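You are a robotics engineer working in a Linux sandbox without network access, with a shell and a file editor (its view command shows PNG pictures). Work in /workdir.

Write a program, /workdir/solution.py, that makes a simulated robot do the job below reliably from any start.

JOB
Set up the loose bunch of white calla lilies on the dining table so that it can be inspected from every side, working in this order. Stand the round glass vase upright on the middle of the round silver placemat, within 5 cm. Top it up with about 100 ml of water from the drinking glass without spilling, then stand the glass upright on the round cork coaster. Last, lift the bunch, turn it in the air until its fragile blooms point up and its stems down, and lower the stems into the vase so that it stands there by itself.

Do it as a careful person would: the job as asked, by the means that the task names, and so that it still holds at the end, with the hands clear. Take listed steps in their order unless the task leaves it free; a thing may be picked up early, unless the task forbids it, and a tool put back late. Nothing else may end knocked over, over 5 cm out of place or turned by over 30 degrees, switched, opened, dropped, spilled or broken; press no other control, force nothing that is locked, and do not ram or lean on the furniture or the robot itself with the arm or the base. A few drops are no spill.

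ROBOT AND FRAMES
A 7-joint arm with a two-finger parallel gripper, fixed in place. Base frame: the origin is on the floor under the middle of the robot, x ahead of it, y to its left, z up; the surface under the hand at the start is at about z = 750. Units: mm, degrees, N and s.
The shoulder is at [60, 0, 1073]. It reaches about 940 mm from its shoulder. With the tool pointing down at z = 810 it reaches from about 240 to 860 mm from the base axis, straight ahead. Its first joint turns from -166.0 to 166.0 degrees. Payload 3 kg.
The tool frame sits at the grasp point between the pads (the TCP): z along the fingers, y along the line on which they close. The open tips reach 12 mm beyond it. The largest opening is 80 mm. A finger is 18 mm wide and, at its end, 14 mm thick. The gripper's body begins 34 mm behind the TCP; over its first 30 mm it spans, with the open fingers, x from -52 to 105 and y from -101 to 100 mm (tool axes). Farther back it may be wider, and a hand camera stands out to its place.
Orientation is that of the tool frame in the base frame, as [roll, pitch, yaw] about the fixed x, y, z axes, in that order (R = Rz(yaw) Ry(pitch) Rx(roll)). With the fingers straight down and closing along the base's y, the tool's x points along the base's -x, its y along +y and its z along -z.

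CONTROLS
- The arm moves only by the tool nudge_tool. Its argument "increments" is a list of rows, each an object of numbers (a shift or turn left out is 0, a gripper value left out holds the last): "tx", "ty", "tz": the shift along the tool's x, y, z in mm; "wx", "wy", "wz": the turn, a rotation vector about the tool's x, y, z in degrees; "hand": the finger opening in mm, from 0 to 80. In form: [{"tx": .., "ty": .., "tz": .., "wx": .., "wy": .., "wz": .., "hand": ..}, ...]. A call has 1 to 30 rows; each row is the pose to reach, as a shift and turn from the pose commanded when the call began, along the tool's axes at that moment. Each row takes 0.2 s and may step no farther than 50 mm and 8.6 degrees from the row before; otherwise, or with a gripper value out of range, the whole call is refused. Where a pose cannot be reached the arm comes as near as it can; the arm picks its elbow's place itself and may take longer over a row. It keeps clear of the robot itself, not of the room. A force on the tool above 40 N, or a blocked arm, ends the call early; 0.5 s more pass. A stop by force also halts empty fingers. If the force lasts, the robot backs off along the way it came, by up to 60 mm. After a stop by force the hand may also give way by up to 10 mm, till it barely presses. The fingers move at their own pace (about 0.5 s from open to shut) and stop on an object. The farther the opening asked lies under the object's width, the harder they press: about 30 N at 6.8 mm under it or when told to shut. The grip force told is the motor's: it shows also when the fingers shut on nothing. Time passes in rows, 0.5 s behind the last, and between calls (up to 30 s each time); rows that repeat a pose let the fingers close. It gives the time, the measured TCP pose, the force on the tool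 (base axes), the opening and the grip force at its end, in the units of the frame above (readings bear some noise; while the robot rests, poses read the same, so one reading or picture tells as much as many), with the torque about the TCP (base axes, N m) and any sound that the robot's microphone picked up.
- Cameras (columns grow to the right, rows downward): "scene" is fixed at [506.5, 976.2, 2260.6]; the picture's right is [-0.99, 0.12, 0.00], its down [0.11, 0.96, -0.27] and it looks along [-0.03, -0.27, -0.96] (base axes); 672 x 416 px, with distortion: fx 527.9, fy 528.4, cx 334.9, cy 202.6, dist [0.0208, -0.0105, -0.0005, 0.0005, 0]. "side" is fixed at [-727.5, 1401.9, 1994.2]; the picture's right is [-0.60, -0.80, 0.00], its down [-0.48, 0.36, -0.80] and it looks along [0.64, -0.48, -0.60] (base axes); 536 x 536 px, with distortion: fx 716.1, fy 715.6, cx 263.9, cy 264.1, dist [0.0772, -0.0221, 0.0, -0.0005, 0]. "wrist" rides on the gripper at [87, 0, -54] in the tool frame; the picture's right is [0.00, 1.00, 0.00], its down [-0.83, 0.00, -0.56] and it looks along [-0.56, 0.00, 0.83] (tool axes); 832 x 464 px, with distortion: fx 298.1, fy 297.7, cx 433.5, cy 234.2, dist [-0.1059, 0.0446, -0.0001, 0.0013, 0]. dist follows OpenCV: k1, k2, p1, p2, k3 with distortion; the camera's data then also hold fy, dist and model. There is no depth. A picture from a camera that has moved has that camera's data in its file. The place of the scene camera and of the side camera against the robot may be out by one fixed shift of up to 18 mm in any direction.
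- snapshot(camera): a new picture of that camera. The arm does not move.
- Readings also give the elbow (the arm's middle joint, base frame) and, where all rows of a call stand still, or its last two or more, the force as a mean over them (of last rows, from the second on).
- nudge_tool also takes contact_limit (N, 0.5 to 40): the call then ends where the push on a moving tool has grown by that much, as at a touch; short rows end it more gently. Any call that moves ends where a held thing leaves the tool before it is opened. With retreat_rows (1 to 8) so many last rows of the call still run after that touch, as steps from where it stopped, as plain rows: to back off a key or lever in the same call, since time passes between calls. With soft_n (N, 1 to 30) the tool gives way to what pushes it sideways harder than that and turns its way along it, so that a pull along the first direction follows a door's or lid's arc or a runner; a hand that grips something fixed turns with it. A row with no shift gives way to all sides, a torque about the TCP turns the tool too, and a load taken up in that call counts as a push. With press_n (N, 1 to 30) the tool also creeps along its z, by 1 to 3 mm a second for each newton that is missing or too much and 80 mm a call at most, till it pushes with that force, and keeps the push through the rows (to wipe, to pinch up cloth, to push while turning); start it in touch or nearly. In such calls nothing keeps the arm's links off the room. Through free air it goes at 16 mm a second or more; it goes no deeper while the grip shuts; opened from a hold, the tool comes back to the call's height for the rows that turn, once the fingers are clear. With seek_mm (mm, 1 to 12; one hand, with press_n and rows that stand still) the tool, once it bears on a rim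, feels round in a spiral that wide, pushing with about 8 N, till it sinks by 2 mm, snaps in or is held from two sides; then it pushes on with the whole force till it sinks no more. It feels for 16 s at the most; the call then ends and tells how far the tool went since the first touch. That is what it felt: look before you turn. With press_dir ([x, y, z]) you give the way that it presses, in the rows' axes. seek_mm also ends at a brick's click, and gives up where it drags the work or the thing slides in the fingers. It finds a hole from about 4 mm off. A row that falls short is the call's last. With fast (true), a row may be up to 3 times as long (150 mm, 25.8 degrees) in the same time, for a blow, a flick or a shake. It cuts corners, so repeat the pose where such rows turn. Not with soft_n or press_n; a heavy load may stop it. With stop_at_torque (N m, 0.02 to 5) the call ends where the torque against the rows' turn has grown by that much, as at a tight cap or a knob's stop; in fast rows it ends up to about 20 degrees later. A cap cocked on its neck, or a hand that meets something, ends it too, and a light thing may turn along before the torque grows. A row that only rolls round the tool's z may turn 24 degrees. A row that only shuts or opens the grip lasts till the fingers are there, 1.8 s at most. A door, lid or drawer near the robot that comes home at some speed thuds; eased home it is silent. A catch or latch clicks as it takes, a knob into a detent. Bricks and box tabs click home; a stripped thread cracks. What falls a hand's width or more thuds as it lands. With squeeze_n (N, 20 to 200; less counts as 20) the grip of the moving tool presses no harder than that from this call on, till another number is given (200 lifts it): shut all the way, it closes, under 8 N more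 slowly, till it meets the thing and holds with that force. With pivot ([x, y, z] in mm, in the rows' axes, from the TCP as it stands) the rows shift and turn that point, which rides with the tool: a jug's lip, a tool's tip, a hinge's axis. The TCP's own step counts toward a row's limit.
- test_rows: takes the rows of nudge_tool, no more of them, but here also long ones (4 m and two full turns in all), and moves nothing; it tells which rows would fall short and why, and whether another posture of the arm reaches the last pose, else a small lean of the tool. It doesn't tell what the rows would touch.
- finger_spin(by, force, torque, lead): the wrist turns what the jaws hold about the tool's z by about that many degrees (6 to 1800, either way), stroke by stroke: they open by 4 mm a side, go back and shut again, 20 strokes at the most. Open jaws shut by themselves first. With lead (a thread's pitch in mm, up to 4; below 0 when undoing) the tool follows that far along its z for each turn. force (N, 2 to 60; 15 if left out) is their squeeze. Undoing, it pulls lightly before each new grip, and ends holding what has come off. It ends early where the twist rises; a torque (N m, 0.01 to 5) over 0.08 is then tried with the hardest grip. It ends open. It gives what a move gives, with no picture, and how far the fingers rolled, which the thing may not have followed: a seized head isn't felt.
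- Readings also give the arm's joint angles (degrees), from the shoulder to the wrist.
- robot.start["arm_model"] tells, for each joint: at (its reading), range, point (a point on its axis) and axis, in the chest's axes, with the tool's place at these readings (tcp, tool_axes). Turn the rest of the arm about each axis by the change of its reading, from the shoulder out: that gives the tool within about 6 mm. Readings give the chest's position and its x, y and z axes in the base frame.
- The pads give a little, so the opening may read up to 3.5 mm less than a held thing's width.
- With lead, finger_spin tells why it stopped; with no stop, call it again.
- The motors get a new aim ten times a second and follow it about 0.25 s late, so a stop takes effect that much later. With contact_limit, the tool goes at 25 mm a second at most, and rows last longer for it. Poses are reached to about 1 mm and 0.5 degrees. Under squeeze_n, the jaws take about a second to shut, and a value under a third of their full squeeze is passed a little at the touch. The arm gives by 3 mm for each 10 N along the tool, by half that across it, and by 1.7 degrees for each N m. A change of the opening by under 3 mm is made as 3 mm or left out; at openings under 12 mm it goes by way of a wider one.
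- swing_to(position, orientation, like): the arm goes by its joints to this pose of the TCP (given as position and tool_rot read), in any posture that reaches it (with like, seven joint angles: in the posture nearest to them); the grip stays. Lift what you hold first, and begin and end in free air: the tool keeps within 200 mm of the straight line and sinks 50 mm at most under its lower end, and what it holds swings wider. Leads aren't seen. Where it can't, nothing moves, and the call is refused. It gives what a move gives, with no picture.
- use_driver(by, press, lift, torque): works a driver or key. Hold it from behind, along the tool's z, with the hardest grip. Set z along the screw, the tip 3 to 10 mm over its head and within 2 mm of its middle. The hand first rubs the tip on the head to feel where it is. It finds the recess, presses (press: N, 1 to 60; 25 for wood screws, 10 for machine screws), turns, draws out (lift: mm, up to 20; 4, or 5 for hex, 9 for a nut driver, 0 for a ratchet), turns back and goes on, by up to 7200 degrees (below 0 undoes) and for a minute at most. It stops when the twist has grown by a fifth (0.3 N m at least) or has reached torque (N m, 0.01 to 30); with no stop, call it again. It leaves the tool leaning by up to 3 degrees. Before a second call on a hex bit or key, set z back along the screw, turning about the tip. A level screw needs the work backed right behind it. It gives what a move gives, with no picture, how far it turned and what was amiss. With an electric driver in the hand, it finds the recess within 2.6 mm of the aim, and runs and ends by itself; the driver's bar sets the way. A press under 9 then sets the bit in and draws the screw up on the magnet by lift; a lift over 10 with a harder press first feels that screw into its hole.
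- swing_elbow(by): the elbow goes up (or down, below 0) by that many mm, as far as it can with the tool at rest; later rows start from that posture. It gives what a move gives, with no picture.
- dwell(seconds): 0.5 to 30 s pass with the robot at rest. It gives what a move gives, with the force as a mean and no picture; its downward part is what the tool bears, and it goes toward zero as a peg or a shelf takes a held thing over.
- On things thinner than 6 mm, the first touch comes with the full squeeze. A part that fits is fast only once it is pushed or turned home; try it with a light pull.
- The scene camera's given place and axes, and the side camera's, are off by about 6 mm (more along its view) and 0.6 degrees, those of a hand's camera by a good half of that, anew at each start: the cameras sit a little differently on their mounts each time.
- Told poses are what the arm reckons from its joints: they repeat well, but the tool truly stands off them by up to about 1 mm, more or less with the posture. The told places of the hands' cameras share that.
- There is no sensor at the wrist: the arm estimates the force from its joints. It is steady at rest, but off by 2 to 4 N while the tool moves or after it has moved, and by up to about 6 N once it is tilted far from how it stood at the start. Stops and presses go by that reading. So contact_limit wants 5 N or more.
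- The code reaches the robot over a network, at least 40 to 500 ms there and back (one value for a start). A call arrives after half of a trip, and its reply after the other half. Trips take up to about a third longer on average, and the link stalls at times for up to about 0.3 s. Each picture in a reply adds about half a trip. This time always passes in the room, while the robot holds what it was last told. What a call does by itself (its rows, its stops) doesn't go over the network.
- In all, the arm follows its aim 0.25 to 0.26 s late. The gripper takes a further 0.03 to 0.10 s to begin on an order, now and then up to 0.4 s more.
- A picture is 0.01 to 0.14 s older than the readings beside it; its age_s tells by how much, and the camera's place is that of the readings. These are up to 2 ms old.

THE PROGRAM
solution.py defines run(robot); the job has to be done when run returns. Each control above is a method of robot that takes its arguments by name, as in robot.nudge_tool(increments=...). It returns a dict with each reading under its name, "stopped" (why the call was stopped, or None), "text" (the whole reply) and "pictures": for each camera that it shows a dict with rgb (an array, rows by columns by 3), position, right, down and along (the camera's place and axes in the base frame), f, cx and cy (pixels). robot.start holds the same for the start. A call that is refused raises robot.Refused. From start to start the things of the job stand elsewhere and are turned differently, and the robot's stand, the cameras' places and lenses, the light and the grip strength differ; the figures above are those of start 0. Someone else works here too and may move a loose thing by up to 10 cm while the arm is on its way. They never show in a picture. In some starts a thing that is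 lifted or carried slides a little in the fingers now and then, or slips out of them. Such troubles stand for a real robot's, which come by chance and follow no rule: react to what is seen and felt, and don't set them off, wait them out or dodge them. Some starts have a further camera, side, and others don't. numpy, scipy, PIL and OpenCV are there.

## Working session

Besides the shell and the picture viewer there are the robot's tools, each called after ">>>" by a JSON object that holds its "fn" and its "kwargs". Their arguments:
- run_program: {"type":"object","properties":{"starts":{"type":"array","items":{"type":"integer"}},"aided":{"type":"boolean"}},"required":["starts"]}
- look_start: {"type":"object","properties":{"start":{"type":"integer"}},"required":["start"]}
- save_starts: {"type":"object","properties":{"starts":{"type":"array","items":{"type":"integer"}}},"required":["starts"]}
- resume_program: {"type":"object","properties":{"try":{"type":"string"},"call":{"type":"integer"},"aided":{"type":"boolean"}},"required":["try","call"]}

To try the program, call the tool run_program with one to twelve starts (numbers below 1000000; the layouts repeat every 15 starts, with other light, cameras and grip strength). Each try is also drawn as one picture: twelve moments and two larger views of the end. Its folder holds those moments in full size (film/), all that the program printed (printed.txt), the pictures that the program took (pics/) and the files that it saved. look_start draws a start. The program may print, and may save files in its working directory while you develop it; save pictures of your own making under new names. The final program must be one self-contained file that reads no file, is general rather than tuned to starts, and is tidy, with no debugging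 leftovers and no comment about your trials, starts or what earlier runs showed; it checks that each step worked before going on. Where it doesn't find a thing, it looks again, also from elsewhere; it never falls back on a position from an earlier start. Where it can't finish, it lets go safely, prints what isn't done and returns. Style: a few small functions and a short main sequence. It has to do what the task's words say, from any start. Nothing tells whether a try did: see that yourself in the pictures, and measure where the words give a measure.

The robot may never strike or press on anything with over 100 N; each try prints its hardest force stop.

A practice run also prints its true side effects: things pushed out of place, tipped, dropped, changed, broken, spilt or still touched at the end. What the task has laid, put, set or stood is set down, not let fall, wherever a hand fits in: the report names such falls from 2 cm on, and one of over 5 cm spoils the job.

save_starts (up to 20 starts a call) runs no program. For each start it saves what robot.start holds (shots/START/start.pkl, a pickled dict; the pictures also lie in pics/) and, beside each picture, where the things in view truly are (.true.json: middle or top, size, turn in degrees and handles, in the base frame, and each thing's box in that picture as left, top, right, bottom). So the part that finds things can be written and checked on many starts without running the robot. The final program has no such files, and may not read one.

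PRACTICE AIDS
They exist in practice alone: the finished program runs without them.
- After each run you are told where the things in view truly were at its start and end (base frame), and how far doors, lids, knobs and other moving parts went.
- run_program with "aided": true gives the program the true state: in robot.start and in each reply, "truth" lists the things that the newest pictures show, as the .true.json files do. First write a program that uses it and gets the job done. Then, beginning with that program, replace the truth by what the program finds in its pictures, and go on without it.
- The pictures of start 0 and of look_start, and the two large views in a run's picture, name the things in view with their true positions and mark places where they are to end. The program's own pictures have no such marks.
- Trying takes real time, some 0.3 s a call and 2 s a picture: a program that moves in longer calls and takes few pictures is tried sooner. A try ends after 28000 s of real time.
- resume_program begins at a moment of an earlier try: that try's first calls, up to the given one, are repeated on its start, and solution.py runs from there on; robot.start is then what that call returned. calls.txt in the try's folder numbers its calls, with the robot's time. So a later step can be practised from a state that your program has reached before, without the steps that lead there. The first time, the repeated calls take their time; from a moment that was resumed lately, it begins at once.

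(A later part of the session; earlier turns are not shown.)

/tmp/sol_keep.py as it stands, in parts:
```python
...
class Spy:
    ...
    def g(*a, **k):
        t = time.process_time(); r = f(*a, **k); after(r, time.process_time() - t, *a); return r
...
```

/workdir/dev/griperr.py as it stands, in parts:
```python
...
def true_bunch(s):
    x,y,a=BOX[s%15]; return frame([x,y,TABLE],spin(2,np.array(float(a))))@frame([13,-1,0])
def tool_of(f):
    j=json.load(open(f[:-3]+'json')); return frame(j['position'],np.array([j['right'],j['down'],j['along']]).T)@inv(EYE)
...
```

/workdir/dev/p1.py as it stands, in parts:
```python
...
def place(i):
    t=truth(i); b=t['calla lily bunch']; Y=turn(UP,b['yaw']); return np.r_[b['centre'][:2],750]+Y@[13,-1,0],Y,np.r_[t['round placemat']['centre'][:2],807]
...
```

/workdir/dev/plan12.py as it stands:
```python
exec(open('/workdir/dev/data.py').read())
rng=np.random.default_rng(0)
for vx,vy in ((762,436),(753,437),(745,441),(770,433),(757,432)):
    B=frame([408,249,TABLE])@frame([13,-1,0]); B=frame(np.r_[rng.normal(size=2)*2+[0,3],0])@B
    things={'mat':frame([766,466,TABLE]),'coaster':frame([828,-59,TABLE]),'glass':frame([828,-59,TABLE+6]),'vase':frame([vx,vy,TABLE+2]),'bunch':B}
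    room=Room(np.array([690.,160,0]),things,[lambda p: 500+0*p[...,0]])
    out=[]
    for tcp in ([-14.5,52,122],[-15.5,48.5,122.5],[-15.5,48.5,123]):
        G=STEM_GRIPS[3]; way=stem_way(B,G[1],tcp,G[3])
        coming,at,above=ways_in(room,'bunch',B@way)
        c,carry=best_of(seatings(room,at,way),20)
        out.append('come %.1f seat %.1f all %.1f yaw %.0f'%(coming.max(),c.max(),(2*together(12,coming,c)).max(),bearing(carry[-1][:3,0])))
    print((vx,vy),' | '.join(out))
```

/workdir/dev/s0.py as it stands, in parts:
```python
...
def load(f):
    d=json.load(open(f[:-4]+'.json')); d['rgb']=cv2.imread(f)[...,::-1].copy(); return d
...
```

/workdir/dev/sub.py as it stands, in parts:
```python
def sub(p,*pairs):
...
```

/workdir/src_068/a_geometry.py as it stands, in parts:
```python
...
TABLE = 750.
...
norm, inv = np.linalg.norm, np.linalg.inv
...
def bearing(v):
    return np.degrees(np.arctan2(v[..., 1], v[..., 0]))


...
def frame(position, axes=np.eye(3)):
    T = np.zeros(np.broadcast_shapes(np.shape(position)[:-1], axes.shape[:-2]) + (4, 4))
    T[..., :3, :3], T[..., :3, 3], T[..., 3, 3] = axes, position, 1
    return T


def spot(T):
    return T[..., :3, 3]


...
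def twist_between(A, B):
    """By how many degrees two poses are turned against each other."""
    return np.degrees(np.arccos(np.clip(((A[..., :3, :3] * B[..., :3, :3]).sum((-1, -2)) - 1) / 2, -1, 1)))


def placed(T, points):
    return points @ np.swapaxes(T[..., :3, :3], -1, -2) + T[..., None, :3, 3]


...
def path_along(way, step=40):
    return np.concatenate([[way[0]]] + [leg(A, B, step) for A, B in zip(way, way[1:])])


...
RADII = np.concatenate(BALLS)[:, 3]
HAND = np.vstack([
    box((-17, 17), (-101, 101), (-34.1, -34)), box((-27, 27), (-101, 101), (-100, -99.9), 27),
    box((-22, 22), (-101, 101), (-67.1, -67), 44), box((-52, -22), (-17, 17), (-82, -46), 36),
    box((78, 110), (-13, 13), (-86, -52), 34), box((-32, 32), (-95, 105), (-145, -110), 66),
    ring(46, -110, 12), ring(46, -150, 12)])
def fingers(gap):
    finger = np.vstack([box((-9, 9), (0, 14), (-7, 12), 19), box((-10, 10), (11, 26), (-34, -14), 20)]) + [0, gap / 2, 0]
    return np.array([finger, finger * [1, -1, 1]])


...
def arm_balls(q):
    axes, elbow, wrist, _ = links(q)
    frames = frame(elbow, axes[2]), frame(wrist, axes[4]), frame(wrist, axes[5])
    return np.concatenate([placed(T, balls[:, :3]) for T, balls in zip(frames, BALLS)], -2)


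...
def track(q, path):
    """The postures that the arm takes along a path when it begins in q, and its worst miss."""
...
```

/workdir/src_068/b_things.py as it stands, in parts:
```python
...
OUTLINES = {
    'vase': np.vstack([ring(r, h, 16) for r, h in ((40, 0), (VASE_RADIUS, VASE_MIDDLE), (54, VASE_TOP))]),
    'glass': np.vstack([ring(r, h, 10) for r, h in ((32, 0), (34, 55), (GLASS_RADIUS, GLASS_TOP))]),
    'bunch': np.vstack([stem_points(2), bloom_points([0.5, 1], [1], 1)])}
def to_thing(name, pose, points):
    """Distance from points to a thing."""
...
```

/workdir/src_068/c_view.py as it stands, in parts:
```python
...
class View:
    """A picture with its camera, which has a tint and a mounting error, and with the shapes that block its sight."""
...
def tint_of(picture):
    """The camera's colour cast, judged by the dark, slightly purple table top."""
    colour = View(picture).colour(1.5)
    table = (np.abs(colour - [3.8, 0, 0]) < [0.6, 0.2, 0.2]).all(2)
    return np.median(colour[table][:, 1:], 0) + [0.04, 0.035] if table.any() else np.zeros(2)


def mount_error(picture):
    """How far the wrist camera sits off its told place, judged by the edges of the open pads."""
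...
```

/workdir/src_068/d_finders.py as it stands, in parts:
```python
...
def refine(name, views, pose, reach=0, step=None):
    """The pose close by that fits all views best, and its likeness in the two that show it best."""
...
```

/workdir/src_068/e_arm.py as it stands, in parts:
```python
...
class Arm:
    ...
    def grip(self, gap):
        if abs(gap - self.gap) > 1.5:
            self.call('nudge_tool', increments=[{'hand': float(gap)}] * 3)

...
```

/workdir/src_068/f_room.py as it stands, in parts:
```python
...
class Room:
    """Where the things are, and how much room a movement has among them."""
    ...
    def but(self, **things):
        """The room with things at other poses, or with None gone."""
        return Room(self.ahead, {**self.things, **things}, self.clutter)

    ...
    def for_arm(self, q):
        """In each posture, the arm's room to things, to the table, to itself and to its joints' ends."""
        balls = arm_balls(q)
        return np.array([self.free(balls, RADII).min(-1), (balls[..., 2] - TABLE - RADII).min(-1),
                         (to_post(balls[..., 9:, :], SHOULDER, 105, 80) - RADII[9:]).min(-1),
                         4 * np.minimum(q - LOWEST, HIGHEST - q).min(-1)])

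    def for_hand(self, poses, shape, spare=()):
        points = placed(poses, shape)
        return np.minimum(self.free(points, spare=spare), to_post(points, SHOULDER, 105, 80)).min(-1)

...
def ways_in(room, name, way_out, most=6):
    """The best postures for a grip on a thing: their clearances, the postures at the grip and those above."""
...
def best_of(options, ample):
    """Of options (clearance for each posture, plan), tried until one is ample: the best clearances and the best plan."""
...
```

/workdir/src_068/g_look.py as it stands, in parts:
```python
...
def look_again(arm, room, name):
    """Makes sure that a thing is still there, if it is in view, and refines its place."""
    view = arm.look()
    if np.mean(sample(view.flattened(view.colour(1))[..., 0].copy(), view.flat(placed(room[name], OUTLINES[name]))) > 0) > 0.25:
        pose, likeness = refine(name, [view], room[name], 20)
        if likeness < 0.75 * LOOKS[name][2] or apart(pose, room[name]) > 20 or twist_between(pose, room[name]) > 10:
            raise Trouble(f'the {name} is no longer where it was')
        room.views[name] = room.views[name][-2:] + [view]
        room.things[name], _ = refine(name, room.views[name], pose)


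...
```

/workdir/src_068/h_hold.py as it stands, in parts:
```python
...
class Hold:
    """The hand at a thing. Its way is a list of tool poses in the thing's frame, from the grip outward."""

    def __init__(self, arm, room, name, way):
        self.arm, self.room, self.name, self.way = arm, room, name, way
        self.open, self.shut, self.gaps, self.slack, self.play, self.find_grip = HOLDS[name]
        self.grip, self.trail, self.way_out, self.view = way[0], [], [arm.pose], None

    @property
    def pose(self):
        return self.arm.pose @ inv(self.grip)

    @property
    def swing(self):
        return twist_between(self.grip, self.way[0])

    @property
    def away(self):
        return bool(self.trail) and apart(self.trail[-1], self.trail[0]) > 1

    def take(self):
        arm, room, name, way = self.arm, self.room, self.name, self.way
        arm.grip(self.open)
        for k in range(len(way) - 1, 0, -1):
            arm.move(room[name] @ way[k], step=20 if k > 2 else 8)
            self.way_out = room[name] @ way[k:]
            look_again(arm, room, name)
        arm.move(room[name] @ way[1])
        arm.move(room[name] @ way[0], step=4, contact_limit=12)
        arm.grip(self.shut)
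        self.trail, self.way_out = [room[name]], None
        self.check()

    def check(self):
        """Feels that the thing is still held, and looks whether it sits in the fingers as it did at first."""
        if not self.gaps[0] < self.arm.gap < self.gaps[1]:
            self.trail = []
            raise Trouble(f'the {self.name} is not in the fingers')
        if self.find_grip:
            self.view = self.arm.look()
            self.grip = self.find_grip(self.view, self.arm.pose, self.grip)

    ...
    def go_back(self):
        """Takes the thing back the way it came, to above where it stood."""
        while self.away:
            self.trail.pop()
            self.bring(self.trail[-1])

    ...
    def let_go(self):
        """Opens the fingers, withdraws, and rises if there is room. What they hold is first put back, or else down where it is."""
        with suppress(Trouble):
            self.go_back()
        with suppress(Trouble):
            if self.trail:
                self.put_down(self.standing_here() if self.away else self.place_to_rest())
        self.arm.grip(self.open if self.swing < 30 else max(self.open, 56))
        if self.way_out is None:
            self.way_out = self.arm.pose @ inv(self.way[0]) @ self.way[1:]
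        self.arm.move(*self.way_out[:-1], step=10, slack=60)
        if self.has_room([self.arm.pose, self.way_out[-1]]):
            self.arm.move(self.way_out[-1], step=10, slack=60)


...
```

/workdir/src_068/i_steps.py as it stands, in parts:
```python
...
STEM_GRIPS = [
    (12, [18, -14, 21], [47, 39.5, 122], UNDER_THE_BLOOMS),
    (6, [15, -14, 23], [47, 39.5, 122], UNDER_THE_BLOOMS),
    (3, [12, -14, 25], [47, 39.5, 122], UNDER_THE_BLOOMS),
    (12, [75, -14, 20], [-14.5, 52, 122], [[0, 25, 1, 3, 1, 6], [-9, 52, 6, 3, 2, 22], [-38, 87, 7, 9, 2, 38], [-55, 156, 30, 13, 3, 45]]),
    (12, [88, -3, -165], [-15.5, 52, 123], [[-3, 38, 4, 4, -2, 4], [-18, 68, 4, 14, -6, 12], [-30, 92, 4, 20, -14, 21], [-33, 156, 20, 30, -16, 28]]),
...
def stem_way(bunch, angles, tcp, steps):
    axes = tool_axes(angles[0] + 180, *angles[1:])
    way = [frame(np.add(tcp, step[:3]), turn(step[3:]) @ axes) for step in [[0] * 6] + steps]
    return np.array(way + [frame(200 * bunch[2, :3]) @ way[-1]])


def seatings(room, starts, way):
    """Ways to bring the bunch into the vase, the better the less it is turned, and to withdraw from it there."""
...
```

```bash
cd /workdir && export OMP_NUM_THREADS=1 OPENBLAS_NUM_THREADS=1; cat > dev/plan12b.py <<'E'
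exec(open('/workdir/dev/data.py').read())
def parts(room,starts,carry,grip):
    path=path_along(carry@grip); shape=np.vstack([HAND,*fingers(50),placed(inv(grip),OUTLINES['bunch'])])
    c0=room.for_hand(path,shape,('vase','bunch')).min(); q,miss=track(starts,path)
    arm=room.but(bunch=None).for_arm(q).min(-1); balls=placed(grip@inv(path),arm_balls(q)); d=(to_thing('bunch',np.eye(4),balls)-RADII)
    return c0,arm.T.round(1),d.min((1,2)).round(1),d.min(1).argmin(1),miss.round(1),q[:,-1]
B=frame([408,249+3,TABLE])@frame([13,-1,0])
things={'mat':frame([766,466,TABLE]),'coaster':frame([828,-59,TABLE]),'glass':frame([828,-59,TABLE+6]),'vase':frame([757,436,TABLE+2]),'bunch':B}
room=Room(np.array([690.,160,0]),things,[lambda p: 500+0*p[...,0]])
for ang,tcp in (([75,-14,20],[-14.5,52,122]),([75,-14,20],[-15.5,48.5,122.5])):
    G=STEM_GRIPS[3]; way=stem_way(B,ang,tcp,G[3]); coming,at,above=ways_in(room,'bunch',B@way)
    S=list(seatings(room,at,way)); print([(round(float(bearing(c[-1][:3,0]))),round(float(g.max()),1)) for g,c in S if g.max()>0])
    c,carry=best_of(S,20); k=c.argmax(); P=parts(room,at[k:k+1],np.array(carry),way[0]); print(P[:5])
    goal=carry[-1]; r=room.but(bunch=goal)
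    for out in (way,way[:-1]):
        path=path_along(goal@out); q,miss=track(P[5],path); shape=np.vstack([HAND,*fingers(50)])
        print('  out',r.for_hand(path,shape,['bunch']).round(1),r.for_arm(q).min(-1).T.round(1),miss.round(1))
E
python3 dev/plan12b.py
```

```text
[(65, 3.6), (70, 3.4), (75, 3.3), (80, 3.3), (85, 3.2), (90, 3.2), (95, 3.0)]
(np.float64(178.8097954616789), array([[ 70.9,   9. , 337.1,  43.9]]), array([36.5]), array([8]), array([0.]))
  out [  6.6  21.   30.9  41.   57.4  74.4 108.3 142.9 157.6 175.9 197.1 220.4
 245.6 272.1] [[ 17.    9.  200.6  43.9]] [0.]
  out [  6.6  21.   30.9  41.   57.4  74.4 108.3 142.9] [[ 57.6   9.  234.6  43.9]] [0.]
[(65, 2.4), (70, 1.8), (75, 1.8), (80, 1.8), (85, 1.7), (90, 1.7), (95, 1.7)]
(np.float64(178.8097954616789), array([[ 67.5,   9.6, 334.9,  43.8]]), array([38.6]), array([8]), array([0.]))
  out [  3.2  19.4  29.1  39.1  55.4  72.5 106.2 140.7 155.6 174.1 195.4 219.
 244.3 271. ] [[ 14.1   9.6 201.2  43.8]] [0.]
  out [  3.2  19.4  29.1  39.1  55.4  72.5 106.2 140.7] [[ 56.7   9.6 234.8  43.8]] [0.]
```

```bash
cd /workdir && export OMP_NUM_THREADS=1 OPENBLAS_NUM_THREADS=1; cat > dev/bias.py <<'E'
import sys
argv=sys.argv; __name__='x'
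exec(open('/workdir/dev/griperr.py').read())
def case(d):
    s=int(d.split('start')[1]); B=true_bunch(s)
    F=sorted(g for g in glob.glob(d+'/pics/*_wrist.png') if not os.path.basename(g).startswith('000'))
    for i,f in enumerate(F):
        g=inv(B)@tool_of(f); hit=None
        for k,G in enumerate(STEM_GRIPS):
            w=stem_way(np.eye(4),*G[1:])[0]
            if norm(spot(g)-spot(w))<14 and twist_between(g,w)<12 and (hit is None or twist_between(g,w)<hit[1]): hit=(k,twist_between(g,w),w)
        if hit: break
    else: return
    P=[load(g) for g in F[:5]]; m=np.median([mount_error(p) for p in P],0); tint=tint_of(P[0])
    V=[View(load(f),tint,m,placed(tool_of(f),fingers(80 if j<2 else 26))) for j,f in enumerate(F[i-7:i])]
    return B,hit,V,m,spot(inv(hit[2])@g)
if argv[1]!='none':
  runs=sorted(sum([glob.glob(f'/workdir/runs/{r}') for r in argv[1].split(',')],[]))
  for d in runs:
    c=case(d)
    if not c: continue
    B,hit,V,m,e=c; w=hit[2]; out=[]
    for sel in ([0,1],[2],[3],[4],[5],[6],[4,5,6],[0,1,4,5,6],[0,1,2,3,4,5,6]):
        p,_=refine('bunch',[V[j] for j in sel],B@frame([2,-2,0])); out.append(spot(inv(B@w)@p@w))
    print(os.path.basename(d)[:16].ljust(16),hit[0],'mount',m.round(1),'real',e.round(1),'|',' '.join('%5.1f'%o[2] for o in out),'| y',' '.join('%4.1f'%o[1] for o in out[-3:]),flush=True)
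E
(timeout 280 python3 dev/bias.py '054_start72,055_start102,055_start117,055_start87,062_start132,065_start147,068_start162,069_start777012,068_start109,065_start9[0-5]' > /tmp/b1.txt &  timeout 280 python3 dev/bias.py '069_start[1-6]*,069_start[89]*,068_start11*,068_start10[5-8]' > /tmp/b2.txt; wait); cat /tmp/b1.txt /tmp/b2.txt
```

```text
054_start72      3 mount [-0.4  1.8 -6. ] real [ 2.8  3.2 -3.1] |   1.4  -2.2  -2.9  -2.7  -2.9  -2.2  -2.7  -0.7  -0.7 | y  2.8  1.4  1.4
055_start102     3 mount [ 0.3 -0.2 -3.5] real [ 1.7 -0.4 -4.3] |   1.1  -2.6  -4.5  -3.0  -2.9  -2.6  -3.4  -1.3  -1.6 | y  0.3 -0.7  0.5
055_start117     3 mount [-0.7  2.   4.5] real [ 1.3  1.6 -3.9] |  -0.6  -2.8  -4.2  -4.2  -3.0  -2.3  -2.5  -1.8  -1.8 | y  0.6  0.1  0.1
055_start87      3 mount [-2.6 -4.6  1. ] real [-0.6 -0.5 -1.1] |   1.4   1.9  -1.2  -0.4  -1.9  -0.6  -0.4   0.5   1.4 | y  0.5  0.8  1.0
062_start132     3 mount [-1.8 -1.4  2.5] real [ 1.2  1.2 -1.3] |   0.0   1.8  -1.0  -1.7  -1.7  -0.9  -1.9  -0.0   0.2 | y  1.1  1.3  2.0
065_start147     3 mount [-0.2  5.4 -0.5] real [ 1.1 -0.9 -4.2] |   0.6   0.8  -0.3  -3.4  -2.0  -2.2  -2.0   0.0  -0.1 | y -0.2  0.6 -0.0
065_start90      0 mount [ 1.6 -1.   0.2] real [ 1.1  2.  -3.2] |  -1.7  -1.0  -0.7  -1.6  -1.5  -2.0  -2.4  -1.5  -1.9 | y  1.9  0.4  1.7
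065_start91      0 mount [-2.4  0.   0.5] real [ 1.3  1.9 -0.3] |  -0.1   1.6   0.4   1.6  -0.8  -0.4   0.3  -0.1  -0.1 | y  0.8  1.0  1.0
065_start92      0 mount [-1.7 -1.3  2.8] real [-1.7 -1.4  2.4] |   1.5   1.2   1.3   5.0   3.1   2.8   3.1   2.6   2.4 | y -1.4 -1.3 -1.7
065_start93      0 mount [-1.2 -2.   2.5] real [ 0.1 -1.  -1.8] |  -0.5  -0.1  -0.3   0.6  -1.5  -0.9  -1.5  -1.5  -1.0 | y -0.7 -0.7 -0.9
065_start94      0 mount [ 4.   2.3 -6.8] real [-1.7 -1.6  0.8] |   0.1   1.7   1.6   3.2   0.1   0.5   0.5   0.8   1.0 | y -1.0 -1.6 -1.2
065_start95      0 mount [-1.7  0.5  1.2] real [ 1.   2.4 -0.9] |   1.1  -1.5  -0.0   0.8  -1.0  -0.2  -0.2   0.6  -0.1 | y  0.9  0.1 -0.2
068_start109     6 mount [ 0.8 -1.7  2.8] real [-0.9  0.1 -6.8] |  -2.1   2.2   3.2  -1.0  -6.2  -4.7  -4.7  -2.6  -1.6 | y  0.1 -0.4 -0.9
068_start162     3 mount [ 3.8 -1.2 -7.5] real [ 0.4 -1.1 -3.7] |   0.6  -1.1  -1.5  -4.0  -2.9  -2.6  -2.9  -0.6  -1.1 | y -0.2 -0.8  0.0
069_start777012  3 mount [-3.  -0.3  3.8] real [ 2.7  1.8 -5.8] |   0.0  -1.2  -3.8  -4.5  -4.5  -2.8  -3.8  -1.4  -1.4 | y  1.8  1.5  1.5
068_start105     0 mount [-4.   3.2  6.8] real [-0.4 -1.  -0.2] |   1.7   1.3   1.3   1.5  -0.1   0.3   0.1   0.3   0.1 | y -0.8 -0.4 -0.8
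068_start106     0 mount [-1.8  1.  -7.2] real [-0.4  0.7  1. ] |   1.3   1.6   1.6   3.5   0.4   0.8   0.6   1.1   0.7 | y  0.1 -0.1  0.1
068_start107     0 mount [-1.7  0.2  1.2] real [ 0.3 -1.7 -2.9] |  -0.8  -2.1  -0.7  -0.3  -1.5  -0.9  -1.5  -0.6  -1.7 | y -1.8 -1.1 -1.2
068_start108     1 mount [-1.3  2.4 -0.5] real [-0.4  0.1  0.1] |   1.9   3.4   3.8   2.9   0.1   0.1   0.5   0.8   1.4 | y -1.0 -0.6 -1.4
068_start110     1 mount [-1.3 -1.2  5. ] real [ 1.8  1.2 -2.7] |  -1.9  -0.7  -0.6   0.5  -2.8  -1.2  -1.4  -1.4  -1.4 | y  0.5  0.5  0.5
068_start111     0 mount [ 3.2  3.4 -1.2] real [ 0.5  0.3 -1.4] |  -0.1   1.0   0.9   0.3  -0.4   0.1  -0.5   0.4   0.2 | y  0.0 -0.3  0.3
068_start112     0 mount [ 0.  -0.7  4.8] real [-1.9 -2.5  1.2] |   1.7   4.7   3.2   1.7   1.2   0.7   1.4   1.0   1.2 | y -1.4 -1.2 -1.8
069_start1003    0 mount [ 0.3  2.6 -5.5] real [ 1.4  2.1 -4.3] |  -0.4   0.2  -2.5  -2.0  -4.7  -3.4  -3.6  -1.7  -1.5 | y  0.7 -0.1  0.4
069_start123456  0 mount [-1.5  2.6  1. ] real [ 1.1  0.4 -3.6] |  -1.2  -1.5   0.1  -2.2  -2.7  -2.3  -2.2  -2.4  -2.4 | y -1.0 -0.4 -0.4
069_start2017    1 mount [-0.2  2.8 -3.5] real [-0.5 -0.   0.3] |   1.5   1.6   1.0   2.9   0.7   0.8   0.8   0.8   1.3 | y -0.6 -0.6 -0.8
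069_start250001  1 mount [-2.3  0.4 -1. ] real [-2.1 -1.3  0.6] |   1.5   3.4   1.7   3.6   0.1   0.8   0.8   0.5   1.3 | y -0.6 -1.0 -0.8
069_start30421   0 mount [-2.8  4.4 -2.5] real [-0.7 -1.7  1.6] |   1.8   1.3   0.7   5.3  -0.3   1.5   1.3   1.3   1.3 | y -0.7 -0.7 -0.7
069_start314159  0 mount [ 2.  -0.2  2.5] real [ 0.3  0.6 -0.7] |   1.9   0.1  -0.8  -0.3  -0.2   0.9  -0.4   0.6   0.6 | y  0.5  0.1  0.1
069_start500000  0 mount [-0.3  0.2 -4.2] real [ 1.6  2.4 -1. ] |   0.2  -0.8  -1.6  -0.4  -2.2  -0.9  -1.1  -0.8  -0.8 | y  1.3  0.7  0.7
069_start654321  0 mount [-0.3 -1.6 -4.5] real [ 0.7 -2.  -2.9] |   0.1  -0.4  -0.0   2.7  -2.2  -1.1  -0.6  -0.6  -0.6 | y -1.1 -1.1 -1.1
069_start888888  0 mount [-3.4 -2.6  7.5] real [-0.7  0.9  0.1] |  -0.5  -1.7   0.0  -0.7  -0.8   0.2   0.2  -0.3  -0.9 | y  0.3  0.5  0.2
069_start999999  0 mount [ 0.5  2.2 -1. ] real [-0.7 -1.6 -1.5] |  -0.4   0.8   0.0   0.2  -0.8  -0.4  -0.3  -0.3  -0.5 | y -0.6 -0.6  0.0
```

```bash
cd /workdir && export OMP_NUM_THREADS=1 OPENBLAS_NUM_THREADS=1; python3 - <<'E'
exec(open('/workdir/dev/sub.py').read())
sub('g_look.py',
 ('''    """Makes sure that a thing is still there, if it is in view, and refines its place."""
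''','''    """Makes sure that a thing is still there, if it is in view, and refines its place.

    For the bunch the views from above still count, since those from close by tell its distance poorly.
    """
'''),
 ("room.views[name] = room.views[name][-2:] + [view]", "room.views[name] = [*(room.views[name] if name == 'bunch' else room.views[name][-2:]), view]"))
sub('i_steps.py', ("[-14.5, 52, 122]", "[-15, 51, 122]"))
sub('h_hold.py',
 ('''    def take(self):
''','''    @property
    def gripping(self):
        return self.gaps[0] < self.arm.gap < self.gaps[1]

    def take(self):
'''),
 ("        if not self.gaps[0] < self.arm.gap < self.gaps[1]:\n", "        if not self.gripping:\n"),
 ('''        with suppress(Trouble):
            self.go_back()
''','''        if not self.gripping:
            self.trail = []
        with suppress(Trouble):
            self.go_back()
'''))
E
sed -i 's/(\[-14.5,52,122\],\[-15.5,48.5,122.5\],\[-15.5,48.5,123\])/([-14.5,52,122],[-15,51,122])/' dev/plan12.py; python3 dev/plan12.py; sh build.sh; diff final_069.py solution.py; rm -rf src_071; cp -r src src_071
```

```text
(762, 436) come 12.1 seat 3.4 all 6.3 yaw 70 | come 12.2 seat 3.1 all 5.8 yaw 65
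(753, 437) come 12.1 seat 3.8 all 7.0 yaw 65 | come 12.2 seat 3.5 all 6.5 yaw 65
(745, 441) come 12.1 seat 3.9 all 7.1 yaw 65 | come 12.2 seat 3.6 all 6.6 yaw 65
(770, 433) come 12.1 seat 3.4 all 6.4 yaw 70 | come 12.1 seat 3.1 all 5.8 yaw 70
(757, 432) come 12.2 seat 3.8 all 7.0 yaw 65 | come 12.2 seat 3.5 all 6.5 yaw 65
948c948,951
<     """Makes sure that a thing is still there, if it is in view, and refines its place."""
---
>     """Makes sure that a thing is still there, if it is in view, and refines its place.
> 
>     For the bunch the views from above still count, since those from close by tell its distance poorly.
>     """
954c957
<         room.views[name] = room.views[name][-2:] + [view]
---
>         room.views[name] = [*(room.views[name] if name == 'bunch' else room.views[name][-2:]), view]
997a1001,1004
>     @property
>     def gripping(self):
>         return self.gaps[0] < self.arm.gap < self.gaps[1]
> 
1013c1020
<         if not self.gaps[0] < self.arm.gap < self.gaps[1]:
---
>         if not self.gripping:
1114a1122,1123
>         if not self.gripping:
>             self.trail = []
1314c1323
<     (12, [75, -14, 20], [-14.5, 52, 122], [[0, 25, 1, 3, 1, 6], [-9, 52, 6, 3, 2, 22], [-38, 87, 7, 9, 2, 38], [-55, 156, 30, 13, 3, 45]]),
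---
>     (12, [75, -14, 20], [-15, 51, 122], [[0, 25, 1, 3, 1, 6], [-9, 52, 6, 3, 2, 22], [-38, 87, 7, 9, 2, 38], [-55, 156, 30, 13, 3, 45]]),
```

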